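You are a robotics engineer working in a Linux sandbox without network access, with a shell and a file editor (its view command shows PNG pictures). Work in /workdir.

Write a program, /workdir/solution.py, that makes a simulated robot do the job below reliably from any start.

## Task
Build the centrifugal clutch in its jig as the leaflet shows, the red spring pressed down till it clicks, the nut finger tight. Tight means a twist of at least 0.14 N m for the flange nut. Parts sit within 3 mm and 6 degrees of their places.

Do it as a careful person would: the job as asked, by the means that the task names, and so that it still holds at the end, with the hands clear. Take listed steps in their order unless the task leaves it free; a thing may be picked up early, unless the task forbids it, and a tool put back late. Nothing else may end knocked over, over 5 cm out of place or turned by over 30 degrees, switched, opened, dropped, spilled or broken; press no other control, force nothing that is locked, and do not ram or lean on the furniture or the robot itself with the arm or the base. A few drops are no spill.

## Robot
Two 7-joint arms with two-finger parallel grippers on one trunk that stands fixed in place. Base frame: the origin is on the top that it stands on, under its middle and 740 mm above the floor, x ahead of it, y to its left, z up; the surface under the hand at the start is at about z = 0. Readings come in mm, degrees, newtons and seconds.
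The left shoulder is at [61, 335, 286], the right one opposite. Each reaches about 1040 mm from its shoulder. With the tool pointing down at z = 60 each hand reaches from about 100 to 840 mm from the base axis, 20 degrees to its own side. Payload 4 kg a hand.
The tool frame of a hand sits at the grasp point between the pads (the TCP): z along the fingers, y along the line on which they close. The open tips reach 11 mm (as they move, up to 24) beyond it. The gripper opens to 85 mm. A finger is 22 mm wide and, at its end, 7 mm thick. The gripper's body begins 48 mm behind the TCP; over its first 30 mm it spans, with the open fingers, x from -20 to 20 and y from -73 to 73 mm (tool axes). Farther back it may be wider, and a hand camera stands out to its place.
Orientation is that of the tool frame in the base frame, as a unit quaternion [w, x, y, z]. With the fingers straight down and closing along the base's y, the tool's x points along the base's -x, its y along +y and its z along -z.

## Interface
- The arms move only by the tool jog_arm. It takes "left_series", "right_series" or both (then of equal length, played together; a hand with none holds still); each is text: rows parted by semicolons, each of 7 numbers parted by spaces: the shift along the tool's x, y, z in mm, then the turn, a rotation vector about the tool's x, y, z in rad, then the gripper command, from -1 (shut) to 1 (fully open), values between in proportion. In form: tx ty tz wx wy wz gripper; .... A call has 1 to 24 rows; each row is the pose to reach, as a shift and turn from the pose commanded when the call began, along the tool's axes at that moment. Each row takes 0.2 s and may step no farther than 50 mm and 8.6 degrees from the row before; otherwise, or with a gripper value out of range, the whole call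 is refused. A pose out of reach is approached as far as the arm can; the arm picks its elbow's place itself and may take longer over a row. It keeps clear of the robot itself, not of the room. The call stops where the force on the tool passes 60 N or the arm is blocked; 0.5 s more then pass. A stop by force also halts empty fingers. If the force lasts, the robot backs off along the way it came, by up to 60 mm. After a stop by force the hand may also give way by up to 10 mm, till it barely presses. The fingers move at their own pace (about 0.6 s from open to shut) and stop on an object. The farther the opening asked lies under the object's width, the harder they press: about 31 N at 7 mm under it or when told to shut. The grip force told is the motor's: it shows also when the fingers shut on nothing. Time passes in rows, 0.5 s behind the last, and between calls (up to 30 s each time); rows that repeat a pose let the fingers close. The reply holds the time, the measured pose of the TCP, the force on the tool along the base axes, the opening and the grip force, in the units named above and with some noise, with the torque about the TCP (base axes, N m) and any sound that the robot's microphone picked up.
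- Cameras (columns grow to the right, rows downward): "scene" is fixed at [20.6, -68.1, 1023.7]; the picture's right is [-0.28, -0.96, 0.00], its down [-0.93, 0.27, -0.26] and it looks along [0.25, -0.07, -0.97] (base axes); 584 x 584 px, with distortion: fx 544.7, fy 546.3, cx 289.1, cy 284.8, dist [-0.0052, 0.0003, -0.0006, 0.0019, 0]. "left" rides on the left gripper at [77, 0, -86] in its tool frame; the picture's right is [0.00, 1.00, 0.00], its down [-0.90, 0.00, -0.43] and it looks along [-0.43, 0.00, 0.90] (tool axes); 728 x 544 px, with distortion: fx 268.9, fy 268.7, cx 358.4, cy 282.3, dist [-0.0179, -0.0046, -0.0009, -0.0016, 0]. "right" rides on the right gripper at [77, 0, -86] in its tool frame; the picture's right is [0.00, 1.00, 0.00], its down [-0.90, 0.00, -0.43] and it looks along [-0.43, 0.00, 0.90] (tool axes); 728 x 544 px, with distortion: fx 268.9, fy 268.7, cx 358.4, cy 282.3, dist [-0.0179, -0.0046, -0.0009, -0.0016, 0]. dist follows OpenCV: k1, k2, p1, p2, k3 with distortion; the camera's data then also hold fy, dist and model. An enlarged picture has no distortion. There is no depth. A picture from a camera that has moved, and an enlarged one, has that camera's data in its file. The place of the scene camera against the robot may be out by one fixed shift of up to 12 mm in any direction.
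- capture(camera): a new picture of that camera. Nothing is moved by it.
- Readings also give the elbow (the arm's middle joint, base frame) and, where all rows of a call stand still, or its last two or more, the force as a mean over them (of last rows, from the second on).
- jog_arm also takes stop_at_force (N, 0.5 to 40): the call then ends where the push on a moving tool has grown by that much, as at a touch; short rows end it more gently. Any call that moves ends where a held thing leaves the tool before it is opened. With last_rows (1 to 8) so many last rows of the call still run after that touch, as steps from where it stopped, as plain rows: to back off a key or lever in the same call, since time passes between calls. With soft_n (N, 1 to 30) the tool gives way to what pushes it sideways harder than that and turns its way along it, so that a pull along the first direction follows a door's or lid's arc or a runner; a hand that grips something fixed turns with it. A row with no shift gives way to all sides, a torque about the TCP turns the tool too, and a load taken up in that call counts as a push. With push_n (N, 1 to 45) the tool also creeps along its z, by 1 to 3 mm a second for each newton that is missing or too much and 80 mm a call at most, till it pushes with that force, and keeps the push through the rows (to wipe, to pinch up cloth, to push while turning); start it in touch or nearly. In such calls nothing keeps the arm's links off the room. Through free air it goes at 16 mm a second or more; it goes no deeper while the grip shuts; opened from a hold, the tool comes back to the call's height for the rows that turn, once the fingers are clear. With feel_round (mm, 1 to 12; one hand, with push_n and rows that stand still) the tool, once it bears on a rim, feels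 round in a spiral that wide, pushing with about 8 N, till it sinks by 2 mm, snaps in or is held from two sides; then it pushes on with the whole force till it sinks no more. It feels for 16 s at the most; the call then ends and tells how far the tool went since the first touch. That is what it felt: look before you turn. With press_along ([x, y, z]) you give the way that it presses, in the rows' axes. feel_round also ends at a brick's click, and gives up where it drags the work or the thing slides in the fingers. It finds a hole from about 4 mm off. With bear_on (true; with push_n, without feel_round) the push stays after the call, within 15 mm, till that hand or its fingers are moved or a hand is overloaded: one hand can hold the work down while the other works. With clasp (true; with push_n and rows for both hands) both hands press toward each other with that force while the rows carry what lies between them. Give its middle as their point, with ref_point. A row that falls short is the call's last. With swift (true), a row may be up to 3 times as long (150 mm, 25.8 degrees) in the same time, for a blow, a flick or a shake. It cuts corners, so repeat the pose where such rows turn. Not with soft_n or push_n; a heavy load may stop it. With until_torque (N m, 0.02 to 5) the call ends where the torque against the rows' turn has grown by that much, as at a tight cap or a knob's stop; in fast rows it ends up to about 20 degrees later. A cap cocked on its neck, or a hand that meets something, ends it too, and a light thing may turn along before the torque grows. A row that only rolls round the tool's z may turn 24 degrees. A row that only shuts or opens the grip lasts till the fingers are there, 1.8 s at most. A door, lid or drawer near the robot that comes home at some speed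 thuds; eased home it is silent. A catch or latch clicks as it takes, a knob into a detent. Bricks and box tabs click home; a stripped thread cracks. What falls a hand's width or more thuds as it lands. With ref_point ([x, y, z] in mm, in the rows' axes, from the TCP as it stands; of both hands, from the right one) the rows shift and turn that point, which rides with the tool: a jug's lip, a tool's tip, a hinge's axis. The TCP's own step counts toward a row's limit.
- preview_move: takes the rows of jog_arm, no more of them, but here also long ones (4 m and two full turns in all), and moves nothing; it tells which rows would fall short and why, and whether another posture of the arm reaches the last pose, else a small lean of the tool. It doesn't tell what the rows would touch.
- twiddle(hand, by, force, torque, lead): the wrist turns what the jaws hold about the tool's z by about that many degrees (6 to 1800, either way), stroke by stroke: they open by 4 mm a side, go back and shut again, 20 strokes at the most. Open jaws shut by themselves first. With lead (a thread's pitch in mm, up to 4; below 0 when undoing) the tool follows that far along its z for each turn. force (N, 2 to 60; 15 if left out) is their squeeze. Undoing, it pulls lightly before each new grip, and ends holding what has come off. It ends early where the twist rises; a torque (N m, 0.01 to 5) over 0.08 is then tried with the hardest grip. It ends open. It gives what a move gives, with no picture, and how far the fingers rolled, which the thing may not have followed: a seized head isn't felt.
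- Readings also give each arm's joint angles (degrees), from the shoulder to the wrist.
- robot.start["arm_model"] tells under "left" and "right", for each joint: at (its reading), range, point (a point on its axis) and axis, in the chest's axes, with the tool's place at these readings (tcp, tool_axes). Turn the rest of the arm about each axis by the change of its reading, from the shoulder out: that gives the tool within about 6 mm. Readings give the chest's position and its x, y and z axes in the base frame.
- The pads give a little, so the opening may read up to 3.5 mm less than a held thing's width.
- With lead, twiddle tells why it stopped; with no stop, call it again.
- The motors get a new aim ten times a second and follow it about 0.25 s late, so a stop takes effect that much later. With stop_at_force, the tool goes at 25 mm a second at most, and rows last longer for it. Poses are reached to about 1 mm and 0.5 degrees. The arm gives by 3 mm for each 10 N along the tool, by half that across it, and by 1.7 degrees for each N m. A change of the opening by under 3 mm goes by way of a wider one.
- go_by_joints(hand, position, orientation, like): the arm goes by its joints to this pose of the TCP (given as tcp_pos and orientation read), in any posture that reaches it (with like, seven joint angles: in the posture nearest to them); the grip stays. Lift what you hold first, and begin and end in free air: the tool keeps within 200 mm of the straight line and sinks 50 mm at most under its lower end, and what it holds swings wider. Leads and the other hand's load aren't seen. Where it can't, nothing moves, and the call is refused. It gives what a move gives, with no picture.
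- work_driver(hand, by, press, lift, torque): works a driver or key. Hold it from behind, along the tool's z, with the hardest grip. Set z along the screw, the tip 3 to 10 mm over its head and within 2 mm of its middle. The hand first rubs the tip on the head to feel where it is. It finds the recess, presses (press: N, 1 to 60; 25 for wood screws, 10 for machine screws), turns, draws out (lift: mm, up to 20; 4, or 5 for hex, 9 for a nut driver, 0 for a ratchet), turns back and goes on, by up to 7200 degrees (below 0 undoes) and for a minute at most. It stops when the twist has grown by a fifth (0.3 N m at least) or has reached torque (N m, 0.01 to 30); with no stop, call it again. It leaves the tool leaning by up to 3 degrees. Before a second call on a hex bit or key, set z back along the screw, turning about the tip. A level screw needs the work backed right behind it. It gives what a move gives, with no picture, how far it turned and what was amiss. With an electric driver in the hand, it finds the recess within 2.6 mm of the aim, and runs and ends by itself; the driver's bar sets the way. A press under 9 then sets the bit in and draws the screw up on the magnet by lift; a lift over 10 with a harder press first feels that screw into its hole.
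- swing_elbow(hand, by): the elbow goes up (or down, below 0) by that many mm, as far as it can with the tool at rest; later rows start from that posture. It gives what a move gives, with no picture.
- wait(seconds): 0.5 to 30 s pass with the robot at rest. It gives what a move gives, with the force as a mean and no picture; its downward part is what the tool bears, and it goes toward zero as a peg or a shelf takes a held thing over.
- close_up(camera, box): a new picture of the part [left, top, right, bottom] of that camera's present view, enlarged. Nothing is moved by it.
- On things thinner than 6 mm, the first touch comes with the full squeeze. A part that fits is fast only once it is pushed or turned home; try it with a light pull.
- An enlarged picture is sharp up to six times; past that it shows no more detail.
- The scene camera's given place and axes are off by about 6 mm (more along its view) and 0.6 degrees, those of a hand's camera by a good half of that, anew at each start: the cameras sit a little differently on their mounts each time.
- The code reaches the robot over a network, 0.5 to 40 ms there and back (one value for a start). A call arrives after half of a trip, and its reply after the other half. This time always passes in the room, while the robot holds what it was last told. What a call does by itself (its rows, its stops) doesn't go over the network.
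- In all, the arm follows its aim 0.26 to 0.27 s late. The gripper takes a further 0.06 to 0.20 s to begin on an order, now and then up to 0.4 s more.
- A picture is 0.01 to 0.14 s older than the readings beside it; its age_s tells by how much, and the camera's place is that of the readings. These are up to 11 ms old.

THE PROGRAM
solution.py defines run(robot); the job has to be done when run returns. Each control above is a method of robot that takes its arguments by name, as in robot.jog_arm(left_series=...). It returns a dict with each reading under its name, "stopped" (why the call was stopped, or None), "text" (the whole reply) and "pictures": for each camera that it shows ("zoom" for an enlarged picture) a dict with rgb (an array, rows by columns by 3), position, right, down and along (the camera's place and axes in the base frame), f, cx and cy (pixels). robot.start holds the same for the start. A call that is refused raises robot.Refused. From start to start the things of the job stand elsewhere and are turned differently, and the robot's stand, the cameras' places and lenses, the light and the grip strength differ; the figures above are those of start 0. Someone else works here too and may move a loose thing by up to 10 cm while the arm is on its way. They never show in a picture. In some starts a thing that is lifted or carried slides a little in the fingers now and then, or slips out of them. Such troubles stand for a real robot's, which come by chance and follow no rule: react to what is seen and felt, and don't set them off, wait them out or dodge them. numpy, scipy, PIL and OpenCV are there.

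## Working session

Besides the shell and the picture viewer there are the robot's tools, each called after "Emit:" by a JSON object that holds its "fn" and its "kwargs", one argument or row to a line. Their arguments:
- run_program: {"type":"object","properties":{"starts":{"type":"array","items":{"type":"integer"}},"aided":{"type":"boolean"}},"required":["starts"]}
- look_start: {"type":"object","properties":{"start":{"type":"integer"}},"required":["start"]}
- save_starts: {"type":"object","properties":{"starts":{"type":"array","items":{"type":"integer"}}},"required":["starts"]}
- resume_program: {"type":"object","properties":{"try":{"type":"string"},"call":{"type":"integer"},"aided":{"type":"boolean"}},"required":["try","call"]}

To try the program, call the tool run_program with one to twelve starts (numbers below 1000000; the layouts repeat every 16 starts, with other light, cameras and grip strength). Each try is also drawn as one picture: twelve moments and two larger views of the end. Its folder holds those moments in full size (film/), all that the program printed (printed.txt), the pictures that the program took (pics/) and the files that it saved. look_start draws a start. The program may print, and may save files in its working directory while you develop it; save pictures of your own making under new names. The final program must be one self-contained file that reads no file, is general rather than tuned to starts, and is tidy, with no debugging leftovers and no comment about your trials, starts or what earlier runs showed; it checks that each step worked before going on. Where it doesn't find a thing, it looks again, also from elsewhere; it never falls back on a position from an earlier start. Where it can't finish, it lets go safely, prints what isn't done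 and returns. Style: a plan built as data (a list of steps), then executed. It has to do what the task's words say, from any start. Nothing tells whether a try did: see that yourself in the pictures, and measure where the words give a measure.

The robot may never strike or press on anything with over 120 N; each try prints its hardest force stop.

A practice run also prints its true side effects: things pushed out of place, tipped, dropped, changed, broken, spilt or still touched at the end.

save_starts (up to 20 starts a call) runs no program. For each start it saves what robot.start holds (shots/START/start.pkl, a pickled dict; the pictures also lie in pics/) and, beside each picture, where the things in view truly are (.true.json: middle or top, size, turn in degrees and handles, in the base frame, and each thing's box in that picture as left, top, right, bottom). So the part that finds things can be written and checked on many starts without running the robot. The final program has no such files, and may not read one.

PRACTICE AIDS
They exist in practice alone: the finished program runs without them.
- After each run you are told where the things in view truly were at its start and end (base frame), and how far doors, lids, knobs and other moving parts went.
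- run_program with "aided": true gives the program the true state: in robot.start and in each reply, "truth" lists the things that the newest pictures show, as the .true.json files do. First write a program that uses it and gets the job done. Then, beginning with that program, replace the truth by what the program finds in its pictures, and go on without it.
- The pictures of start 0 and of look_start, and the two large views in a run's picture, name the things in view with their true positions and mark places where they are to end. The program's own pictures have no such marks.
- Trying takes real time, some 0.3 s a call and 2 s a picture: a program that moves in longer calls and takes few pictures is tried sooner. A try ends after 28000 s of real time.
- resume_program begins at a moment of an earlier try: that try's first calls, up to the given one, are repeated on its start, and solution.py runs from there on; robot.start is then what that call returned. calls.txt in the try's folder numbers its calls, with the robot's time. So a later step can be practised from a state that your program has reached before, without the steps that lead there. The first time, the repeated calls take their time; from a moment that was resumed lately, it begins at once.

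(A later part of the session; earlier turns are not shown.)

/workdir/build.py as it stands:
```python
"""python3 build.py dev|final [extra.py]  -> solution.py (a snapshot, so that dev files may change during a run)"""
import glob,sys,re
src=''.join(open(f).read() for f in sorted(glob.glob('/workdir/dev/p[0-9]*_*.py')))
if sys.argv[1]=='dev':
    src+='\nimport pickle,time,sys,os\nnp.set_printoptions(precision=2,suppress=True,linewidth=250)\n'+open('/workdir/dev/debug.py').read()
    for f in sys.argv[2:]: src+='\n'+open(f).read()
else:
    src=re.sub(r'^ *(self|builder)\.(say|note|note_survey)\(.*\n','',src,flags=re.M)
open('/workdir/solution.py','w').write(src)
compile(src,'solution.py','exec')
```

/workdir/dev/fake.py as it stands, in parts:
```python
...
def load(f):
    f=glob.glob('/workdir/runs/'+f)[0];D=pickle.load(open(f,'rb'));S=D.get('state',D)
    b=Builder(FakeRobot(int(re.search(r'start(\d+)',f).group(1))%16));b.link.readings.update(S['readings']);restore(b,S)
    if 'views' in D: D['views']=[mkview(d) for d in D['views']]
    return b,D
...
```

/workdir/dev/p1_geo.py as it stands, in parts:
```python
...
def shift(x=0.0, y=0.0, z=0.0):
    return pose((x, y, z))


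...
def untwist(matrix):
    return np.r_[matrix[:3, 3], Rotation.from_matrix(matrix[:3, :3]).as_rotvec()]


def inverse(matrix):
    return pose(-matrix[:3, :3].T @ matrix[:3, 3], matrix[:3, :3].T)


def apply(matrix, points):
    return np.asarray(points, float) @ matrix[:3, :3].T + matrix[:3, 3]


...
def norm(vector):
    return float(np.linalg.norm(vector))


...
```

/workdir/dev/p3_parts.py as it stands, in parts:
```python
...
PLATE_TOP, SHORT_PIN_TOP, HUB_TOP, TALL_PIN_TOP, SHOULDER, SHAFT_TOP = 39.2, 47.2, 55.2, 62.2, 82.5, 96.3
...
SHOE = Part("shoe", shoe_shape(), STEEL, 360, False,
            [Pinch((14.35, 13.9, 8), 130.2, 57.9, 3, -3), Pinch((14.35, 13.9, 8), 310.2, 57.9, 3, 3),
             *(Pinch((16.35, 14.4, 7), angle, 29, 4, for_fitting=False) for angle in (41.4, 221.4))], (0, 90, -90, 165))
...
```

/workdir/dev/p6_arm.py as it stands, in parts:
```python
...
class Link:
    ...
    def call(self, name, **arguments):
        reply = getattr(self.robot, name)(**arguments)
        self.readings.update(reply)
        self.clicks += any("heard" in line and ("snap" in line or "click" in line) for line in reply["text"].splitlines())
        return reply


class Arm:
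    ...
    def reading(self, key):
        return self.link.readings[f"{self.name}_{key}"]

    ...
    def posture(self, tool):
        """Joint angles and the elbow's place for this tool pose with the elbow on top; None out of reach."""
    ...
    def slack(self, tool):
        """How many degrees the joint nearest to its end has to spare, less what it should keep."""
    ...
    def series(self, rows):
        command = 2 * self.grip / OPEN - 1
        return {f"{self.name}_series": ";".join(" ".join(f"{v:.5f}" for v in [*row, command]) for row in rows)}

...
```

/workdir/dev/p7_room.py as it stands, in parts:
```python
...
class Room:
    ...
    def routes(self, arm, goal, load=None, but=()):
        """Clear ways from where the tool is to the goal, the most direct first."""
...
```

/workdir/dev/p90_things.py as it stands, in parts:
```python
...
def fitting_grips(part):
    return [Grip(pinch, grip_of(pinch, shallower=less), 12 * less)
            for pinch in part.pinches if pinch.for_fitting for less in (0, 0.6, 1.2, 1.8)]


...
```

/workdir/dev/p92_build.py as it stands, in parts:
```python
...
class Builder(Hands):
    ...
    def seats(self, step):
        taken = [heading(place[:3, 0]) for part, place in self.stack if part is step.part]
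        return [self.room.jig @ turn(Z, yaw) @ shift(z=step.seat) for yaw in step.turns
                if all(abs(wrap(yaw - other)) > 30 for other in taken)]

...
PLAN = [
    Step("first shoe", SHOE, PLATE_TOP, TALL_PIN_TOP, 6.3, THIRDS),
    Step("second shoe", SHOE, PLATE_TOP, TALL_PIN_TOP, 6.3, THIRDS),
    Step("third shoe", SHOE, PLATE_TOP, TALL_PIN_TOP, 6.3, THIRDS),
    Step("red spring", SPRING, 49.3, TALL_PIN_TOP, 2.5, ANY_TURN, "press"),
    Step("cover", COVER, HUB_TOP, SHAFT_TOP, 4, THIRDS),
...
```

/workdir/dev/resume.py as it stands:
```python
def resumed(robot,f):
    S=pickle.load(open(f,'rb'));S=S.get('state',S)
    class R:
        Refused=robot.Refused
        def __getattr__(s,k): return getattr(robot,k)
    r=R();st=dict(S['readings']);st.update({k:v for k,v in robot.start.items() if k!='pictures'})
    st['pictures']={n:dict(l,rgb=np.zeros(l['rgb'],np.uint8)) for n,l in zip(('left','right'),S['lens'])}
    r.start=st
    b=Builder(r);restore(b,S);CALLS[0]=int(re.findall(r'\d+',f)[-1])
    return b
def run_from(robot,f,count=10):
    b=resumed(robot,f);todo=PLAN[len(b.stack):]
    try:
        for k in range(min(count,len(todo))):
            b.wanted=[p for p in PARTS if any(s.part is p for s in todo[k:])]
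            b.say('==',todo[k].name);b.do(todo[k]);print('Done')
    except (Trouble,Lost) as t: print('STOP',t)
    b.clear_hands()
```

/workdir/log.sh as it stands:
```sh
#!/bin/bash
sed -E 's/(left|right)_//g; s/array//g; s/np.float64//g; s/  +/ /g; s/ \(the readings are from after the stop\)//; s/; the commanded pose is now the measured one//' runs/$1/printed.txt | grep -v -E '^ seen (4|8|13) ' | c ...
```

```bash
cd /workdir && ./log.sh 012_start11 260 | tail -120
```

```text
 jig [ 0.54 -0.09 0. -0. 0. 0.14] 0.72 c114
 down True 4.65 [-0.6, -0.6, 0.0] [ 0.26 -0.49 -0. 0.25 0.01 0.07] c121
 seen 0 0.74 [ 0.3 0.18 -0.28] 3.1 0.8 c131
 9 c131 t758 seated shoe 0.7369640244469287 at [324.9 -69.9 60.6] tilt 3.1
Done: second shoe.
== third shoe c131
 10 c137 t778 inspect shoe {'shoe': 0.75} at [ 317.4 -164.9 21.2] tilt 1.5
 11 c140 t789 before shoe right jig=True open=66.9 (158.67907233873572, ([ 0., -0., 0.])) 0.80 at [ 317.6 -165. 21.2] tilt 0.1
 descent False 0.18 False [-0.4, -0.7, -0.3] [ 0.89 -0.12 -0.18] c146
 closed 58.0 57.9 22.5 [-0.2, 0.7, -0.8] c147
 in hand [0.81 0.82] across 0.4 tipped 0.7 spin 0.1 slid False [ 0.22 -0.31 0.01] [ 0.16 -0.31 0.07] 58.0 c152
 12 c152 t810 held shoe at [334.3 -35. 130.3] tilt 0.1
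 jig [ 0.06 -0.1 0. -0. 0. 0.69] 0.67 c153
 down True 5.59 [1.1, 0.5, 0.9] [-0.02 0.87 -0. 0.45 -0.07 -0.05] c156
 seen 0 0.78 [ 0.32 -0.32 0.48] 0.5 0.1 c164
 13 c164 t838 seated shoe 0.7816576289124761 at [335.8 -35.9 61.4] tilt 0.5
Done: third shoe.
== red spring c164
 14 c172 t853 inspect spring {'spring': 0.63} at [374.7 170.3 25.7] tilt 0.9
 15 c175 t857 before spring left jig=True open=60.4 (120.77044769875309, ([ 0., -0., 0.])) 0.75 at [374.7 170.3 25.3] tilt 0.1
 descent False -0.13 False [0.1, -0.1, 0.4] [ 0.46 -0.31 0.13] c181
 closed 45.6 46.4 22.1 [-0.9, -1.1, 1.3] c182
 in hand [0.73 0.73] across 0.1 tipped 0.4 spin 0.0 slid False [-0.01 -0.05 0.01] [-0.22 -0.04 0.33] 45.6 c187
 16 c187 t881 held spring at [319.9 -48.3 125. ] tilt 0.3
 !! heard: snap c195
 down False -0.22 [1.7, 1.4, 0.6] [ 0.22 -0.42 0.01 -0.1 -0.17 -0. ] c195
 seen 0 0.61 [-0.07 -0.14 0.32] 0.9 0.0 c203
 17 c203 t911 seated spring 0.6128589103862617 at [320.2 -50. 65.8] tilt 0.9
Done: red spring.
== cover c203
 18 c209 t923 inspect cover {'cover': 0.75} at [276.7 170.1 24.6] tilt 0.5
 19 c212 t929 before cover left jig=True open=69 (89.91761412203785, ([ 0., -0., 0.])) 0.73 at [277.1 170.2 24.4] tilt 0.1
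 descent False -0.54 False [-0.5, -0.2, 1.1] [ 0.05 -0.16 0.54] c215
 closed 53.9 55 19.7 [-0.7, -0.2, 0.3] c216
 in hand [0.73 0.75] across 0.3 tipped 0.5 spin 0.1 slid False [ 0.23 -0.1 0.08] [-0.22 0. 0.75] 53.9 c221
 20 c221 t948 held cover at [325.8 -50.8 126.2] tilt 0.1
 jig [-0.09 -0.31 0. 0. -0. -0.59] 0.63 c222
 down True 1.3 [-0.5, 0.3, 0.7] [ 0.17 -0.97 0. -0.01 0.37 -0.02] c228
 seen 0 0.69 [0.64 0.28 0.55] 0.6 -0.2 c236
 21 c236 t980 seated cover 0.6878715860220795 at [327.8 -49.8 70.6] tilt 0.6
Done: cover.
== spacer c236
 22 c244 t997 inspect spacer {'washer': 0.47, 'spacer': 0.69} at [405.7 -73.7 18.2] tilt 2.2
 23 c247 t1003 before spacer right jig=True open=38 (-162.7936031319189, ([ 0., -0., 0.])) 0.77 at [406.3 -73.4 18.2] tilt 0.3
 descent True -1.97 True [0.5, 0.6, 0.2] [0.32 0.21 1.97] c249
 closed 23.3 24 21.1 [0.3, 0.0, 2.3] c250
 in hand [0.68 0.72] across 0.4 tipped 2.4 spin -0.0 slid False [ 0.57 -0.14 0.01] [-0.28 -0.1 1.04] 23.3 c255
 24 c255 t1019 held spacer at [319.9 -48.8 128. ] tilt 0.7
 down True -0.12 [0.3, 0.8, 1.2] [ 0.07 0.55 0. -0.06 -0.15 -0.01] c259
 seen 0 0.68 [ 0.15 -0.15 0.03] 3.7 -0.3 c267
 25 c267 t1043 seated spacer 0.6840285907999779 at [320.3 -50.3 75.2] tilt 3.7
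Done: spacer.
== bush c267
 26 c273 t1052 inspect bush {'bush': 0.73} at [435.9 51.5 23.1] tilt 0.8
 27 c276 t1057 before bush right jig=True open=31 (-151.74312621812263, ([ 0., -0., 0.])) 0.85 at [436.1 51.6 22.8] tilt 0.4
 descent False -0.15 False [-0.6, -0.1, 0.6] [-0.86 1.12 0.15] c282
 closed 17.0 17 23.1 [0.3, 0.1, 0.4] c283
 in hand [0.75 0.82] across 0.2 tipped 1.3 spin -0.2 slid False [ 0.5 -0.05 0.03] [-1.03 -0.01 1.62] 17.0 c288
 28 c288 t1075 held bush at [321.6 -48.9 133. ] tilt 0.4
 down True -0.36 [3.1, 0.5, -0.3] [-0.02 0. 0. 0.19 0.14 -0.01] c294
 seen 0 0.77 [-0.17 0.01 1.01] 0.4 -0.5 c302
 29 c302 t1105 seated bush 0.7687780844565384 at [320. -50.1 89.2] tilt 0.4
Done: bush.
== drum c302
 30 c308 t1146 inspect drum {'drum': 0.59} at [ 453.9 -179.4 35.2] tilt 0.3
 31 c311 t1163 before drum right jig=True open=52.5 (-157.788002277399, ([ 0., -0., 0.])) 0.60 at [ 454.1 -179.6 34.8] tilt 0.3
 descent False 0.97 False [0.3, 0.1, 0.1] [ 0.46 -0.01 -0.97] c314
 closed 36.8 38.5 20.5 [0.6, -0.6, 0.7] c315
 in hand [0.58 0.58] across 0.2 tipped 0.5 spin 7.9 slid False [ 0.17 -0.11 0.01] [ 0.14 -0.1 0.06] 36.8 c320
 32 c320 t1188 held drum at [319.3 -51.5 145. ] tilt 1.0
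 down False -1.25 [0.1, -0.7, -1.7] [-0.21 -0.65 -0. -0.17 0.31 -0.01] c331
 seen 0 0.59 [-0.73 0.93 -1.25] 0.1 0.0 c339
 33 c339 t1244 seated drum 0.5855850659960865 at [319.4 -49.2 74.1] tilt 0.1
Done: drum.
== washer c339
 34 c346 t1268 inspect washer {'washer': 0.76, 'spacer': 0.29} at [ 260.1 -280.1 24.5] tilt 0.1
 35 c352 t1287 before washer left jig=True open=40 (114.40039859353134, ([ 0., -0., 0.])) 0.78 at [ 260.3 -280. 24.4] tilt 0.1
 descent False 0.25 False [0.0, 0.1, 0.3] [-0.24 0.43 -0.25] c357
 closed 23.9 26 24.3 [0.3, 0.2, -0.5] c358
 in hand [0.77 0.79] across 0.1 tipped 1.0 spin -0.3 slid False [ 0.07 -0.04 0.03] [-0.43 -0.02 0.74] 23.9 c363
 36 c363 t1314 held washer at [320.5 -51. 124. ] tilt 0.0
 down True 1.86 [-1.5, 0.9, 1.7] [ 0.23 -0.67 -0. 0.04 0.13 0.03] c365
 seen 0 0.84 [0.07 0.11 0.58] 0.6 -0.7 c373
 37 c373 t1345 seated washer 0.8439965439721727 at [320.2 -50. 98.9] tilt 0.6
Done: washer.
== flange nut c373
 38 c381 t1360 inspect nut {'nut': 0.73} at [ 471. -106.3 21.2] tilt 0.4
 39 c384 t1364 before nut right jig=True open=31 (-105.2993907819242, ([ 0., -0., 0.])) 0.75 at [ 471.1 -106. 20.8] tilt 0.2
 descent False 0.91 False [0.2, -0.7, 0.5] [-1.55 -0.64 -0.91] c389
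 closed 17.0 17 23.3 [0.5, -0.1, 0.0] c390
 in hand [0.68 0.72] across 0.1 tipped 1.8 spin 0.3 slid False [ 0.19 -0.14 0.03] [-1.92 -0.02 2.59] 17.0 c395
 40 c395 t1386 held nut at [319.9 -52.2 129.5] tilt 0.3
 down True 7.88 [1.0, 1.0, 0.9] [ 0.41 -0.01 0. -0.06 0.04 0.12] c398
 twiddle mean force: [-0.25, -0.04, -0.11] | wrist_torque: [-0.01, -0.01, -0.05] | grip_width: 85.2 | mean force: [-0.12, 0.08, 0.15] | wrist_torque: [-0.03, 0.0, 0.04] | grip_width: 26.4 | fingers rolled: 970.0 | strokes: 6 c399
 twiddle mean force: [-0.08, -0.31, -0.01] | wrist_torque: [-0.01, -0.03, -0.05] | grip_width: 85.2 | mean force: [0.07, -0.07, 0.12] | wrist_torque: [-0.01, -0.01, 0.02] | grip_width: 26.4 | fingers rolled: 900.0 | strokes: 6 c400
 !! twiddle the twist at the wrist rose to the torque asked for c401
 twiddle mean force: [-0.17, 0.11, -0.14] | wrist_torque: [0.03, -0.02, 0.01] | grip_width: 85.2 | mean force: [-0.37, 0.08, -0.03] | wrist_torque: [-0.01, 0.01, 0.0] | grip_width: 26.4 | fingers rolled: 243.0 | strokes: 4 | stopped: the twist at the wrist ros
 !! jog_arm stopped in row 4 (right hand): the torque grew by the amount asked c403
 twist 0.06 wrist_torque: [0.02, -0.03, 0.0] | grip_width: 85.2 | wrist_torque: [-0.02, -0.02, 0.06] | grip_width: 17.4 | right joints allow a turn about the tool's z of: [180.0, -300.0] | stopped in row 4 (right hand): the torque grew by the amount asked c403
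 !! jog_arm stopped in row 3 (right hand): the torque grew by the amount asked c405
 twist 0.05 wrist_torque: [0.01, -0.01, 0.02] | grip_width: 85.2 | wrist_torque: [0.02, -0.02, 0.05] | grip_width: 17.4 | right joints allow a turn about the tool's z of: [180.0, -300.0] | stopped in row 3 (right hand): the torque grew by the amount asked c405
 !! jog_arm stopped in row 3 (right hand): the torque grew by the amount asked c407
 twist 0.07 wrist_torque: [0.01, 0.04, 0.02] | grip_width: 85.2 | wrist_torque: [0.01, -0.01, 0.07] | grip_width: 17.4 | right joints allow a turn about the tool's z of: [180.0, -300.0] | stopped in row 3 (right hand): the torque grew by the amount asked c407
 seen 0 0.5 [-0.26 0.64 0.4 ] 0.1 -4.5 c416
 41 c416 t1829 seated nut 0.5015524665294409 at [319.9 -49.5 106. ] tilt 0.1
flange nut: it isn't home yet.
 !! twiddle the twist at the wrist rose to the torque asked for c422
 twiddle mean force: [-0.17, 0.06, 0.0] | wrist_torque: [0.02, -0.04, 0.0] | grip_width: 85.2 | mean force: [-0.14, 0.35, 0.0] | wrist_torque: [-0.03, -0.01, -0.01] | grip_width: 30.2 | fingers rolled: 31.0 | strokes: 2 | stopped: the twist at the wrist rose t
 twist 0.14 wrist_torque: [-0.02, -0.03, 0.01] | grip_width: 85.2 | wrist_torque: [-0.01, 0.02, 0.14] | grip_width: 18.6 | right joints allow a turn about the tool's z of: [280.0, -200.0] c424
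 twist 0.11 wrist_torque: [0.01, 0.01, 0.01] | grip_width: 85.2 | wrist_torque: [0.06, -0.08, 0.11] | grip_width: 19.8 | right joints allow a turn about the tool's z of: [270.0, -220.0] c426
 twist 0.0 wrist_torque: [-0.01, 0.01, -0.01] | grip_width: 85.2 | wrist_torque: [0.01, 0.0, 0.0] | grip_width: 19.3 | right joints allow a turn about the tool's z of: [250.0, -230.0] c428
 seen 0 0.54 [-0.43 0.51 0.55] 0.6 7.4 c437
 42 c437 t1940 seated nut 0.543545047865097 at [319.7 -49.6 106.1] tilt 0.6
flange nut: it isn't home yet.
 !! twiddle the twist at the wrist rose to the torque asked for c442
 twiddle mean force: [-0.16, -0.15, 0.12] | wrist_torque: [-0.03, 0.01, 0.01] | grip_width: 85.2 | mean force: [0.06, 0.25, 0.31] | wrist_torque: [0.0, 0.0, 0.0] | grip_width: 30.3 | fingers rolled: 31.0 | strokes: 2 | stopped: the twist at the wrist rose to t
 twist 0.21 wrist_torque: [0.01, 0.01, 0.02] | grip_width: 85.2 | wrist_torque: [0.0, -0.04, 0.21] | grip_width: 18.9 | right joints allow a turn about the tool's z of: [280.0, -210.0] c444
 seen 0 0.74 [-0.33 0.54 0.74] 0.4 22.1 c453
 43 c453 t2007 seated nut 0.7399666416321422 at [319.8 -49.6 106.3] tilt 0.4
Done: flange nut.
```

```bash
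cd /workdir && ./log.sh 012_start4 260 | grep -n -A40 -E "== red spring" | head -80; ./log.sh 012_start4 420 | grep -E "twiddle|twist" | head -20
```

```text
44:== red spring c189
45- 17 c195 t900 inspect spring {'spring': 0.66} at [229.9 74.9 25.3] tilt 0.3
46- 18 c198 t906 before spring right jig=True open=60.4 (-130.3961113388393, ([ 0., -0., 0.])) 0.73 at [229.9 74.7 25.1] tilt 0.0
47- descent False 0.27 False [0.9, 0.5, -0.2] [-0.7 -0.08 -0.27] c204
48- closed 46.7 46.4 28.5 [0.0, 0.0, -0.6] c205
49- in hand [0.55 0.57] across 0.5 tipped 1.4 spin -0.1 slid False [-0.4 0.04 -0.02] [-0.63 0.03 0.08] 46.7 c210
50- 19 c210 t924 held spring at [449.5 21.4 125.5] tilt 0.3
51- down False 0.33 [0.3, -0.6, 3.1] [-0.1 -0.14 -0. -0.32 0.08 0.05] c213
52- !! heard: snap c214
53- press 30 mean force: [0.01, -0.14, 0.12] | wrist_torque: [-0.01, -0.01, 0.01] | grip_width: 84.7 | mean force: [-5.46, -7.78, 25.32] | wrist_torque: [-0.23, 0.29, -0.13] | grip_width: 46.7 | right joints allow a turn about the tool's z of: [270.0, -170.0] | h
54- !! heard: pop c215
55- seen 0 0.59 [0.45 0.48 0.81] 1.4 0.0 c223
56- 20 c223 t960 seated spring 0.5853829792661736 at [450.1 20.8 66.6] tilt 1.4
57-Done: red spring.
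58-== cover c223
59- 21 c229 t970 inspect cover {'cover': 0.68} at [230. -22.9 24.3] tilt 0.4
60- 22 c232 t975 before cover right jig=True open=69 (-60.07127011098299, ([ 0., -0., 0.])) 0.68 at [229.9 -23.1 24.3] tilt 0.1
61- descent False 0.36 False [0.2, -0.7, 0.2] [ 0.35 0.61 -0.36] c234
62- closed 54.0 55 32.5 [-0.7, -0.1, 0.0] c235
63- in hand [0.65 0.67] across 0.3 tipped 1.0 spin -0.2 slid False [-0.24 0.1 0.01] [-0.41 0.11 0.16] 54.0 c240
64- 23 c240 t993 held cover at [450.7 26.5 122.5] tilt 0.3
65- jig [ 0.27 0.42 -0. 0. 0. 0.08] 0.59 c241
66- !! heard: snap c247
67- down True 1.61 [-0.4, -0.6, 0.3] [ 0.19 -0.29 0.01 -0.07 0.02 0.18] c247
68- seen 0 0.69 [-0.34 0.32 0.41] 0.1 0.2 c255
69- 24 c255 t1026 seated cover 0.6924457204428425 at [449.8 27.9 70.8] tilt 0.1
70-Done: cover.
71-== spacer c255
72- 25 c261 t1037 inspect spacer {'washer': 0.43, 'spacer': 0.63} at [330.3 49.1 17.7] tilt 2.4
73- 26 c264 t1043 before spacer right jig=True open=38 (-62.388160876593666, ([ 0., -0., 0.])) 0.75 at [330.2 48.9 17.9] tilt 0.4
74- descent False -0.49 False [-0.7, -0.3, 0.2] [-0.09 0.42 0.49] c267
75- closed 23.7 24 28.7 [0.2, -0.1, -0.2] c268
76- in hand [0.69 0.71] across 0.1 tipped 2.3 spin -0.2 slid False [0.1 0.01 0. ] [-0.54 0.03 0.85] 23.7 c273
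77- 27 c273 t1059 held spacer at [450. 20.4 129.4] tilt 0.3
78- down False -0.25 [-1.3, 0.1, 3.2] [ 0.19 -0.02 0. -0. 0.03 0.13] c277
79- seen 0 0.68 [0.31 0.02 0.42] 4.7 0.1 c285
80- 28 c285 t1087 seated spacer 0.6764052678295038 at [450.4 20.6 76. ] tilt 4.7
81-spacer: it isn't home yet.
82- seen 0 0.68 [0.56 0.35 0.36] 4.2 -0.2 c302
83- 29 c302 t1123 seated spacer 0.6751576351014246 at [450.7 20.9 75.9] tilt 4.2
84-spacer: it isn't home yet.
 twiddle mean force: [-0.04, 0.11, 0.05] | wrist_torque: [0.0, 0.01, -0.03] | grip_width: 26.1 | mean force: [-0.07, 0.1, -0.05] | wrist_torque: [-0.01, 0.02, -0.01] | grip_width: 85.4 | fingers rolled: 960.0 | strokes: 6 c439
 twiddle mean force: [-0.06, -0.16, -0.04] | wrist_torque: [0.02, 0.0, 0.01] | grip_width: 26.1 | mean force: [-0.06, -0.22, 0.28] | wrist_torque: [0.02, 0.02, 0.03] | grip_width: 85.4 | fingers rolled: 900.0 | strokes: 6 c440
 !! twiddle the twist at the wrist rose to the torque asked for c441
 twiddle mean force: [-0.01, -0.11, -0.12] | wrist_torque: [-0.05, -0.01, -0.03] | grip_width: 26.1 | mean force: [-0.04, 0.14, 0.0] | wrist_torque: [-0.02, 0.0, 0.01] | grip_width: 85.4 | fingers rolled: 244.0 | strokes: 4 | stopped: the twist at the wrist rose to the torque asked for c441
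 twist 0.03 wrist_torque: [0.01, 0.01, -0.03] | grip_width: 17.3 | wrist_torque: [0.01, -0.01, 0.01] | grip_width: 85.4 | left joints allow a turn about the tool's z of: [180.0, -270.0] | stopped in row 4 (left hand): the torque grew by the amount asked c443
 twist 0.02 wrist_torque: [0.01, 0.03, -0.02] | grip_width: 17.3 | wrist_torque: [-0.02, -0.02, 0.03] | grip_width: 85.4 | left joints allow a turn about the tool's z of: [170.0, -270.0] | stopped in row 3 (left hand): the torque grew by the amount asked c445
 twist 0.01 wrist_torque: [-0.05, -0.02, 0.01] | grip_width: 17.3 | wrist_torque: [0.0, -0.02, -0.02] | grip_width: 85.4 | left joints allow a turn about the tool's z of: [170.0, -270.0] | stopped in row 3 (left hand): the torque grew by the amount asked c447
 !! twiddle the twist at the wrist rose to the torque asked for c462
 twiddle mean force: [0.15, 0.08, 0.04] | wrist_torque: [0.01, -0.02, -0.01] | grip_width: 30.6 | mean force: [0.02, 0.01, 0.14] | wrist_torque: [0.02, 0.0, 0.02] | grip_width: 85.4 | fingers rolled: 21.0 | strokes: 2 | stopped: the twist at the wrist rose to the torque asked for c462
 twist 0.01 wrist_torque: [0.02, -0.01, 0.01] | grip_width: 17.2 | wrist_torque: [0.0, -0.03, 0.02] | grip_width: 85.4 | left joints allow a turn about the tool's z of: [230.0, -220.0] | stopped in row 4 (left hand): the torque grew by the amount asked c464
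 twist 0.01 wrist_torque: [-0.02, -0.05, -0.01] | grip_width: 17.2 | wrist_torque: [0.0, 0.0, 0.0] | grip_width: 85.4 | left joints allow a turn about the tool's z of: [230.0, -220.0] | stopped in row 3 (left hand): the torque grew by the amount asked c466
 twist 0.02 wrist_torque: [-0.02, 0.04, -0.02] | grip_width: 17.2 | wrist_torque: [0.03, -0.01, 0.01] | grip_width: 85.4 | left joints allow a turn about the tool's z of: [230.0, -220.0] | stopped in row 3 (left hand): the torque grew by the amount asked c468
 !! twiddle the twist at the wrist rose to the torque asked for c482
 twiddle mean force: [-0.1, -0.16, -0.24] | wrist_torque: [-0.01, 0.02, -0.04] | grip_width: 30.3 | mean force: [0.04, -0.13, -0.16] | wrist_torque: [0.0, 0.03, 0.01] | grip_width: 85.4 | fingers rolled: 31.0 | strokes: 2 | stopped: the twist at the wrist rose to the torque asked for c482
 twist 0.02 wrist_torque: [-0.02, 0.02, 0.02] | grip_width: 17.3 | wrist_torque: [0.0, 0.01, 0.0] | grip_width: 85.4 | left joints allow a turn about the tool's z of: [290.0, -160.0] | stopped in row 3 (left hand): the torque grew by the amount asked c484
 twist 0.06 wrist_torque: [-0.03, 0.01, 0.06] | grip_width: 17.3 | wrist_torque: [0.0, -0.01, -0.01] | grip_width: 85.4 | left joints allow a turn about the tool's z of: [290.0, -160.0] | stopped in row 3 (left hand): the torque grew by the amount asked c486
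 twist 0.07 wrist_torque: [-0.04, 0.02, 0.07] | grip_width: 17.3 | wrist_torque: [-0.02, 0.0, 0.0] | grip_width: 85.4 | left joints allow a turn about the tool's z of: [290.0, -160.0] | stopped in row 3 (left hand): the torque grew by the amount asked c488
 !! twiddle the grip shut on nothing c531
 twiddle mean force: [-0.31, -0.44, 1.26] | wrist_torque: [0.01, 0.01, 0.01] | grip_width: 0.0 | mean force: [-0.18, 0.02, -0.22] | wrist_torque: [-0.01, 0.01, -0.02] | grip_width: 85.4 | fingers rolled: 106.0 | strokes: 2 | stopped: the grip shut on nothing c531
 twist 0.01 wrist_torque: [-0.04, 0.03, 0.01] | grip_width: 8.2 | wrist_torque: [0.0, 0.03, 0.02] | grip_width: 85.4 | left joints allow a turn about the tool's z of: [150.0, -300.0] c533
```

```bash
cd /workdir && ls runs; ls runs/012_start4 | grep -v '^n[0-9]' | head -30; for s in 0 4 8 11 12 15; do echo "--- $s"; ./log.sh 012_start$s 200 | grep -E "heard|spring" | head -14; done
```

```text
002_start0
003_start0
004_start0
005_start14
006_start14
007_start0
007_start12
007_start4
008_start1
008_start10
008_start11
008_start13
008_start14
008_start2
008_start3
008_start5
008_start6
008_start7
008_start8
008_start9
009_start11
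009_start15
009_start3
010_start11
011_start11
012_start0
012_start11
012_start12
012_start15
012_start4
012_start8
calls.txt
film
film.png
pics
printed.txt
solution.py
state0055.pkl
state0092.pkl
state0126.pkl
state0189.pkl
state0223.pkl
state0255.pkl
state0316.pkl
state0347.pkl
state0380.pkl
state0411.pkl
--- 0
 18 c204 t963 survey 1: washer 1.16 [456 9 1]; shoe 1.02 [242 71 22]; bush 0.98 [ 238 -159 23]; washer 0.92 [ 210 -280 16]; nut 0.83 [ 168 -235 20]; cover 0.81 [227 172 16]; spring 0.67 [328 173 16]; 
== red spring c271
 26 c279 t1133 inspect spring {'spring': 0.65} at [325.2 170.2 25.7] tilt 0.4
 27 c282 t1139 before spring left jig=True open=60.4 (97.53860578248519, ([ 0., -0., 0.])) 0.76 at [324.9 170.5 25.4] tilt 0.2
 28 c293 t1160 held spring at [270.1 -49.1 125.9] tilt 0.2
 !! heard: snap c298
 29 c306 t1186 seated spring 0.5846106156591292 at [270.3 -49.9 66.3] tilt 1.1
Done: red spring.
 !! heard: thud c357
--- 4
== red spring c189
 17 c195 t900 inspect spring {'spring': 0.66} at [229.9 74.9 25.3] tilt 0.3
 18 c198 t906 before spring right jig=True open=60.4 (-130.3961113388393, ([ 0., -0., 0.])) 0.73 at [229.9 74.7 25.1] tilt 0.0
 19 c210 t924 held spring at [449.5 21.4 125.5] tilt 0.3
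 !! heard: snap c214
 !! heard: pop c215
 20 c223 t960 seated spring 0.5853829792661736 at [450.1 20.8 66.6] tilt 1.4
Done: red spring.
 !! heard: snap c247
--- 8
== red spring c221
 20 c231 t981 inspect spring {'spring': 0.65} at [325.2 169.9 25.3] tilt 0.9
 21 c234 t986 before spring left jig=True open=60.4 (91.63855530502363, ([ 0., -0., 0.])) 0.78 at [325.4 170. 24.9] tilt 0.2
 22 c244 t1007 held spring at [269.1 -50.5 126.8] tilt 0.4
 !! heard: snap c253
 23 c261 t1034 seated spring 0.5842171830626339 at [270.1 -50. 65.7] tilt 1.2
Done: red spring.
--- 11
== red spring c164
 14 c172 t853 inspect spring {'spring': 0.63} at [374.7 170.3 25.7] tilt 0.9
 15 c175 t857 before spring left jig=True open=60.4 (120.77044769875309, ([ 0., -0., 0.])) 0.75 at [374.7 170.3 25.3] tilt 0.1
 16 c187 t881 held spring at [319.9 -48.3 125. ] tilt 0.3
 !! heard: snap c195
 17 c203 t911 seated spring 0.6128589103862617 at [320.2 -50. 65.8] tilt 0.9
Done: red spring.
--- 12
 17 c183 t933 survey 1: spacer 0.98 [ 150 -316 4]; drum 0.97 [ 444 -376 36]; washer 0.93 [ 255 -380 15]; nut 0.75 [ 370 -425 19]; spring 0.73 [377 71 16]; bush 0.71 [ 169 -218 9]; shoe 0.67 [ 163 -131
 19 c192 t1027 survey 1: spacer 0.98 [ 150 -316 4]; drum 0.97 [ 444 -376 36]; washer 0.93 [ 255 -380 15]; nut 0.75 [ 370 -425 19]; spring 0.73 [377 71 16]; shoe 0.68 [ 163 -130 16]; bush 0.67 [ 171 -2
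 21 c201 t1141 survey 1: spacer 0.98 [ 150 -316 4]; drum 0.97 [ 444 -376 36]; washer 0.93 [ 255 -380 15]; nut 0.75 [ 370 -425 19]; spring 0.73 [377 71 16]; shoe 0.69 [ 163 -130 16]; bush 0.68 [ 171 -2
 23 c211 t1286 survey 1: spacer 0.98 [ 150 -316 4]; drum 0.97 [ 444 -376 36]; washer 0.93 [ 255 -380 15]; nut 0.75 [ 370 -425 19]; spring 0.73 [377 71 16]; bush 0.70 [ 171 -217 9]; shoe 0.69 [ -88 -16
 24 c220 t1409 survey 1: spacer 0.98 [ 150 -316 4]; drum 0.97 [ 444 -376 36]; washer 0.93 [ 255 -380 15]; nut 0.75 [ 370 -425 19]; spring 0.73 [377 71 16]; bush 0.70 [ 171 -217 9]; cover 0.61 [266 77 
Stopped, as the third shoe doesn't go on. Not done: third shoe, red spring, cover, spacer, bush, drum, washer, flange nut.
--- 15
== red spring c196
 17 c206 t900 inspect spring {'spring': 0.66} at [374.8 70.2 25.9] tilt 0.3
 18 c209 t906 before spring left jig=True open=60.4 (116.00674438516056, ([ 0., -0., 0.])) 0.76 at [374.9 70.2 25.6] tilt 0.1
 19 c217 t921 held spring at [ 320.1 -150.9 124.9] tilt 0.2
 !! heard: snap c225
 20 c235 t956 seated spring 0.5671960355445232 at [ 319.9 -150.4 65.8] tilt 1.1
Done: red spring.
```

```bash
cd /workdir && sed -n 205,225p runs/012_start4/calls.txt | cut -c1-260; grep -l "snap" runs/*/printed.txt; cat start0/pics/000_scene.json | head -30
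```

```text
205 328.6 s jog_arm
206 329.6 s jog_arm
207 330.9 s jog_arm
208 331.1 s preview_move
209 334.5 s jog_arm
210 334.5 s close_up
211 336.4 s jog_arm
212 338.0 s jog_arm
213 340.3 s jog_arm
214 342.5 s jog_arm
215 344.5 s jog_arm
216 346.0 s jog_arm
217 346.3 s preview_move
218 348.2 s jog_arm
219 349.8 s swing_elbow
220 349.8 s close_up
221 350.0 s preview_move
222 351.9 s jog_arm
223 351.9 s close_up
224 353.3 s preview_move
225 355.8 s jog_arm
runs/009_start3/printed.txt
runs/012_start0/printed.txt
runs/012_start11/printed.txt
runs/012_start15/printed.txt
runs/012_start4/printed.txt
runs/012_start8/printed.txt
{"position": [20.6, -68.1, 1023.7], "right": [-0.275, -0.9615, 0.0], "down": [-0.9287, 0.2656, -0.2588], "along": [0.2488, -0.0712, -0.9659], "f": 544.7, "cx": 289.1, "cy": 284.8, "fy": 546.3, "dist": [-0.0052, 0.0003, -0.0006, 0.0019, 0], "model": "radial", "age_s": 0.07}
```

```bash
cd /workdir && ./log.sh 012_start15 200 | grep -B7 -A6 "no clear way" | head -40;  ./log.sh 012_start8 200 | grep -B5 -A5 "no clear way" | head -30; ./log.sh 012_start0 200 | grep -B5 -A5 "no clear way" | head -30
```

```text
 9 c130 t733 seated shoe 0.7418296955377576 at [ 300.4 -144. 61.1] tilt 0.5
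Done: second shoe.
== third shoe c130
 10 c138 t755 inspect shoe {'shoe': 0.77} at [356.8 150.6 21.9] tilt 0.3
 11 c144 t768 before shoe right jig=True open=71.9 (-36.14431039260618, ([ 0., -0., 0.])) 0.72 at [357.1 150.7 22. ] tilt 0.5
 descent False -1.34 False [0.3, 0.0, -0.5] [-0.49 0.26 1.34] c150
 closed 58.1 57.9 35.5 [-0.3, -0.2, 0.8] c151
third shoe: there is no clear way for the shoe.
 in hand [0.82 0.84] across 0.4 tipped 0.2 spin 0.2 slid False [ 0.28 -0.18 0.08] [-0.22 -0.1 0.78] 58.1 c159
 12 c159 t797 held shoe at [351. -28.5 46.6] tilt 0.3
 13 c169 t823 inspect shoe {'shoe': 0.78} at [350.6 -29.4 22.4] tilt 1.1
 14 c172 t831 before shoe right jig=True open=71.9 (-140.0815894399494, ([ 0., -0., 0.])) 0.83 at [350.4 -29.5 22.2] tilt 0.3
 descent False 0.19 False [-0.4, -0.2, 0.5] [ 0.31 0.4 -0.19] c174
 closed 58.0 57.9 35.9 [0.4, -0.5, 0.7] c175
== bush c388
 39 c394 t1473 inspect bush {'bush': 0.77} at [ 196.3 -328.1 23.2] tilt 0.3
 40 c400 t1487 before bush left jig=True open=31 (122.15889618607649, ([ 0., -0., 0.])) 0.80 at [ 196.2 -328.1 22.8] tilt 0.2
 descent False 0.41 False [0.4, 0.4, 0.6] [ 0.86 -0.14 -0.41] c406
 closed 16.7 17 19.6 [-0.3, 0.4, -0.4] c407
bush: there is no clear way for the bush.
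 in hand [0.74 0.83] across 0.3 tipped 1.4 spin -0.2 slid False [ 0.62 -0.15 0.04] [-1.31 -0.11 2.12] 16.7 c414
 41 c414 t1509 held bush at [ 281.3 -169.2 47.4] tilt 0.2
 42 c427 t1533 inspect bush {'bush': 0.65} at [ 280.8 -171. 23. ] tilt 0.3
 43 c430 t1537 before bush right jig=True open=31 (-89.34054314817502, ([ 0., -0., 0.])) 0.03 at [ 280.8 -170.9 23. ] tilt 0.0
bush: the bush is no longer where it was.
== drum c435
 46 c444 t1518 inspect drum {'drum': 0.54} at [ 190.2 -385. 32.1] tilt 16.1
 47 c449 t1541 before drum right jig=False open=52.5 (17.73835429947141, ([10.27, 19.45, 0. ])) 0.57 at [ 190.1 -384.9 32.1] tilt 16.0
 descent False 0.36 False [-0.7, 0.6, 0.4] [-0.22 0.32 -0.36] c455
 closed 36.9 38.5 25.7 [1.3, -3.1, 1.8] c456
drum: there is no clear way for the drum.
Laying the drum down: there is no clear way for the drum.
 48 c469 t1582 survey 1: washer 0.95 [ 211 -277 16]; drum 0.90 [ 197 -390 23]; nut 0.78 [ 168 -235 20]
 49 c475 t1618 inspect drum {'drum': 0.64} at [ 197.4 -389.1 31.3] tilt 14.7
 50 c478 t1637 before drum right jig=False open=52.5 (143.68950538986167, ([20.66, 7.95, 0. ])) 0.62 at [ 197.3 -388.9 31.6] tilt 14.8
 descent False 0.73 False [-0.5, 0.2, 0.3] [ 0.58 -0.17 -0.73] c480
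 closed 37.3 38.5 26.0 [0.0, -1.3, 2.0] c481
```

```bash
cd /workdir && sed -n 149,158p runs/012_start15/calls.txt; sed -n 405,413p runs/012_start8/calls.txt; sed -n 454,466p runs/012_start0/calls.txt
cat > /tmp/x1.py <<'EOF'
def run(robot):
    f=glob.glob('/workdir/runs/012_start15/n011*pkl')[0]
    b=resumed(robot,f);D=pickle.load(open(f,'rb'));where=D['where'];arm=b.arms[1]
    b.room.things=[t for t in b.room.things if norm(t.middle-apply(where,SHOE.shape.middle))>15]
    grip=min(fitting_grips(SHOE),key=lambda g:norm((where@g.tool-arm.pose)[:3,:3]))
    arm.grip=47.9
    seat=b.seats(PLAN[2])[0];held=inverse(grip.tool);load=apply(held,SHOE.shape.corners[::7])
    goal=shift(z=SHAFT_TOP+14-39.2)@seat@grip.tool
    print(arm.reading('joint angles'),arm.posture(arm.pose)[0],arm.posture(goal)[0],arm.slack(goal))
    for path in itertools.islice(b.room.routes(arm,goal,load),4):
        marks=[path[k] for k in np.unique(np.linspace(0,len(path)-1,18).astype(int))]
        back=inverse(arm.pose)
        r=b.link.call("preview_move", **arm.series([untwist(back @ tool) for tool in [*marks,seat@grip.tool]]))
        print(len(path),r['text'])
        print(np.array([arm.posture(t)[0] for t in marks[::3]]).round())
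import glob
EOF
python3 build.py dev dev/resume.py /tmp/x1.py
```

```text
149 265.6 s jog_arm
150 268.3 s jog_arm
151 269.6 s jog_arm
152 270.5 s jog_arm
153 271.9 s jog_arm
154 272.1 s preview_move
155 272.4 s preview_move
156 273.7 s jog_arm
157 273.8 s preview_move
158 278.0 s jog_arm
405 691.4 s jog_arm
406 693.9 s jog_arm
407 695.1 s jog_arm
408 696.3 s jog_arm
409 697.6 s jog_arm
410 699.2 s jog_arm
411 699.4 s preview_move
412 702.9 s jog_arm
413 705.1 s swing_elbow
454 775.6 s jog_arm
455 778.1 s jog_arm
456 779.4 s jog_arm
457 780.6 s jog_arm
458 781.9 s jog_arm
459 782.0 s preview_move
460 782.3 s preview_move
461 783.6 s jog_arm
462 783.9 s preview_move
463 784.1 s preview_move
464 788.6 s jog_arm
465 789.9 s jog_arm
466 791.3 s jog_arm
```

Emit:
{"fn": "resume_program", "kwargs": {
  "try": "012_start15",
  "call": 153
}}

```text
start 15: the program ran to its end; ended at 273 s after 4 calls; force stops 0; side effects: clu shoe2 is still touched; picture: runs/013_start15/film.png
truly, at the start (base frame, mm): clutch shoe middle [449.0, 126.0, 22.0], turned 76.0 degrees; clutch shoe middle [241.0, -139.0, 22.0], turned 127.0 degrees; clutch shoe middle [357.0, 151.0, 22.0], turned 104.0 degrees; three-cornered shoe cover middle [277.0, 70.0, 24.0], turned -90.0 degrees; drum spacer middle [198.0, 42.0, 18.0], turned -157.0 degrees; bronze bush middle [281.0, -255.0, 23.0], turned -147.0 degrees; sprocket drum middle [443.0, -327.0, 36.0], turned 28.0 degrees; drum washer middle [260.0, -380.0, 24.0], turned -90.0 degrees; red garter spring middle [375.0, 70.0, 26.0], turned -90.0 degrees; flange nut middle [454.0, -208.0, 20.0], turned -112.0 degrees; clutch leaflet middle [610.0, -150.0, 133.0], turned -90.0 degrees; clutch back plate middle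 [320.0, -150.0, 63.0], turned -90.0 degrees; clutch board middle [330.0, -150.0, 14.0], turned -90.0 degrees
truly, at the end (base frame, mm): clutch shoe middle [300.0, -143.0, 61.0], turned 120.0 degrees; clutch shoe middle [335.0, -136.0, 61.0], turned 0.0 degrees; clutch shoe middle [357.0, 151.0, 75.0], turned 104.0 degrees; three-cornered shoe cover middle [277.0, 70.0, 24.0], turned -90.0 degrees; drum spacer middle [198.0, 42.0, 18.0], turned -157.0 degrees; bronze bush middle [281.0, -255.0, 23.0], turned -147.0 degrees; sprocket drum middle [443.0, -327.0, 36.0], turned 28.0 degrees; drum washer middle [260.0, -380.0, 24.0], turned -90.0 degrees; red garter spring middle [375.0, 70.0, 26.0], turned -90.0 degrees; flange nut middle [454.0, -208.0, 20.0], turned -112.0 degrees; clutch back plate middle [320.0, -150.0, 63.0], turned -90.0 degrees; clutch board middle [330.0, -150.0, 14.0], turned -90.0 degrees; clutch leaflet middle [610.0, -150.0, 133.0], turned -90.0 degrees
[59.7, 46.0, 2.4, 77.8, -2.3, 56.1, 87.0] [58.55 46.02  0.   77.75 -0.2  56.04 85.19] [  30.69   13.86    0.    124.8     0.     41.34 -110.55] 17.19884192017078
34 right hand would fall short: row 15, 16 (row 15: joint 6, 7 at its end (1 is at the shoulder); short by 2.0 mm and 20.0 degrees; another posture of the arm reaches the last pose)
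[[ 59.  44.   0.  76.  -0.  59.  85.]
 [ 57.  37.   0.  75.  -0.  67.  71.]
 [ 51.  31.   0.  88.  -0.  62.  29.]
 [ 45.  24.   0.  99.  -0.  57. -13.]
 [ 39.  18.   0. 109.  -0.  53. -55.]
 [ 33.  11.   0. 118.  -0.  51. -97.]]
38 right hand would fall short: row 14, 15, 16 (row 14: joint 6, 7 at its end (1 is at the shoulder); short by 2.0 mm and 32.0 degrees; another posture of the arm reaches the last pose)
[[  59.   44.    0.   76.   -0.   59.   85.]
 [  58.   36.    0.   66.   -0.   78.   78.]
 [  51.   27.    0.   81.   -0.   71.   29.]
 [  45.   20.    0.   92.   -0.   67.  -13.]
 [  38.   12.    0.  104.   -0.   64.  -62.]
 [  32.    5.    0.  112.   -0.   62. -104.]]
43 right hand would fall short: row 14, 15 (row 14: joint 6, 7 at its end (1 is at the shoulder); short by 3.0 mm and 23.0 degrees; another posture of the arm reaches the last pose)
[[  59.   44.    0.   76.   -0.   60.   85.]
 [  59.   36.    0.   51.   -0.   93.   85.]
 [  52.   26.    0.   68.   -0.   86.   36.]
 [  44.   16.    0.   83.   -0.   81.  -20.]
 [  37.    8.    0.   94.   -0.   78.  -69.]
 [  31.    2.    0.  110.    0.   68. -111.]]
35 right hand would fall short: row 14, 15, 16 (row 14: joint 6, 7 at its end (1 is at the shoulder); short by 1.0 mm and 33.0 degrees; another posture of the arm reaches the last pose)
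[[ 59.  44.   0.  76.  -0.  59.  85.]
 [ 53.  35.   0.  80.  -0.  65.  66.]
 [ 41.  26.   0.  96.  -0.  58.  26.]
 [ 33.  19.   0. 107.   0.  54. -14.]
 [ 32.  15.   0. 113.   0.  52. -55.]
 [ 31.  11.   0. 119.   0.  51. -97.]]
```

```bash
cd /workdir && ls runs/012_start12/n0*jpg | sed -n 10,24p; ./log.sh 012_start12 150 | sed -n 28,48p; ./log.sh 012_start8 170 | grep -A22 "== flange"
```

```text
runs/012_start12/n010_before_shoe.jpg
runs/012_start12/n011_survey.jpg
runs/012_start12/n012_inspect_shoe.jpg
runs/012_start12/n013_before_shoe.jpg
runs/012_start12/n014_held_shoe.jpg
runs/012_start12/n015_seated_shoe.jpg
runs/012_start12/n016_inspect_shoe.jpg
runs/012_start12/n017_survey.jpg
runs/012_start12/n018_inspect_shoe.jpg
runs/012_start12/n019_survey.jpg
runs/012_start12/n020_inspect_shoe.jpg
runs/012_start12/n021_survey.jpg
runs/012_start12/n022_inspect_shoe.jpg
runs/012_start12/n023_survey.jpg
runs/012_start12/n024_survey.jpg
 closed 58.0 57.9 30.4 [-0.2, 0.1, 0.4] c149
 in hand [0.63 0.7 ] across 0.5 tipped 1.5 spin -0.1 slid False [ 0.47 -0.19 0.09] [-0.37 -0.14 1.19] 58.0 c154
 14 c154 t840 held shoe at [ 325.2 -171. 133.6] tilt 0.3
 jig [-0.59 0.32 -0. -0. 0. 0.99] 0.64 c155
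 down True 6.04 [-0.2, 0.5, 1.1] [-0.05 -0. -0.01 0.02 0.27 -0.02] c162
 seen 0 0.82 [-0.07 -0.21 -0.49] 0.3 -0.9 c172
 15 c172 t879 seated shoe 0.8186451383345854 at [ 323.9 -170.4 60.6] tilt 0.3
Done: second shoe.
== third shoe c172
 16 c180 t906 inspect shoe {'shoe': 0.28} at [278.8 49.2 37.5] tilt 91.7
 17 c183 t933 survey 1: spacer 0.98 [ 150 -316 4]; drum 0.97 [ 444 -376 36]; washer 0.93 [ 255 -380 15]; nut 0.75 [ 370 -425 19]; spring 0.73 [377 71 
 18 c189 t962 inspect shoe {'shoe': 0.66} at [ 162.9 -130.6 13.9] tilt 89.6
third shoe: neither hand can get at the shoe.
 19 c192 t1027 survey 1: spacer 0.98 [ 150 -316 4]; drum 0.97 [ 444 -376 36]; washer 0.93 [ 255 -380 15]; nut 0.75 [ 370 -425 19]; spring 0.73 [377 71
 20 c198 t1063 inspect shoe {'shoe': 0.67} at [ 163. -130.4 15.5] tilt 90.3
third shoe: neither hand can get at the shoe.
 21 c201 t1141 survey 1: spacer 0.98 [ 150 -316 4]; drum 0.97 [ 444 -376 36]; washer 0.93 [ 255 -380 15]; nut 0.75 [ 370 -425 19]; spring 0.73 [377 71
 22 c208 t1178 inspect shoe {'shoe': 0.69} at [ 162.8 -130.9 18. ] tilt 89.8
third shoe: neither hand can get at the shoe.
 23 c211 t1286 survey 1: spacer 0.98 [ 150 -316 4]; drum 0.97 [ 444 -376 36]; washer 0.93 [ 255 -380 15]; nut 0.75 [ 370 -425 19]; spring 0.73 [377 71
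 24 c220 t1409 survey 1: spacer 0.98 [ 150 -316 4]; drum 0.97 [ 444 -376 36]; washer 0.93 [ 255 -380 15]; nut 0.75 [ 370 -425 19]; spring 0.73 [377 71
== flange nut c539
 57 c548 t1835 inspect nut {'nut': 0.73} at [ 201.9 -399.8 6. ] tilt 179.1
 58 c552 t1846 before nut right jig=False open=36 (-173.61567998567054, ([-3.33, 28.94, 0. ])) 0.75 at [ 201.7 -399.9 5.8] tilt 179.2
 descent True 3.13 False [-0.5, -0.1, 0.0] [ 0.76 0.81 -3.13] c556
flange nut: the fingers met something beside the nut.
 59 c562 t1869 survey 1: nut 0.78 [ 202 -400 6]; spacer 0.61 [-143 -607 12]; spacer 0.36 [ 42 -382 12]; spacer 0.29 [-143 -280 12]
 60 c568 t1884 inspect nut {'nut': 0.62} at [ 202.2 -400.1 6.4] tilt 179.3
 61 c571 t1902 before nut right jig=False open=36 (157.99789458257135, ([15.06, 36.4 , 0. ])) 0.72 at [ 202. -399.9 6.1] tilt 179.5
 descent False -0.03 False [-0.5, 0.4, -0.3] [ 0.63 -0.47 0.03] c575
 closed 20.5 22 22.9 [0.5, -1.0, 0.3] c576
 in hand [0.76 0.74] across 0.5 tipped 1.2 spin -3.6 slid False [ 0.19 -0.4 0.01] [ 0.22 -0.49 0.01] 20.5 c583
 62 c583 t1932 held nut at [320.5 69.9 49.4] tilt 102.0
 63 c596 t1962 inspect nut {'nut': 0.68} at [321.2 70.7 23.3] tilt 102.4
flange nut: neither hand can get at the nut.
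 64 c599 t1982 survey 1: nut 0.66 [321 71 24]; spacer 0.61 [-143 -607 12]; spacer 0.36 [ 42 -382 12]; spacer 0.29 [-143 -280 12]
 65 c606 t1994 inspect nut {'nut': 0.68} at [321.1 70.6 23.5] tilt 102.4
flange nut: neither hand can get at the nut.
 66 c609 t2010 survey 1: nut 0.67 [321 71 24]; spacer 0.61 [-143 -607 12]; spacer 0.36 [ 42 -382 12]; spacer 0.29 [-143 -280 12]
 67 c615 t2019 inspect nut {'nut': 0.67} at [321.3 70.7 23.4] tilt 102.5
flange nut: neither hand can get at the nut.
 68 c618 t2035 survey 1: nut 0.65 [321 71 24]; spacer 0.61 [-143 -607 12]; spacer 0.36 [ 42 -382 12]; spacer 0.29 [-143 -280 12]
 69 c625 t2047 inspect nut {'nut': 0.69} at [321.2 70.7 23.2] tilt 102.4
flange nut: neither hand can get at the nut.
```

View /workdir/runs/012_start12/n018_inspect_shoe.jpg

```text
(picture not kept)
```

View /workdir/runs/012_start12/n017_survey.jpg

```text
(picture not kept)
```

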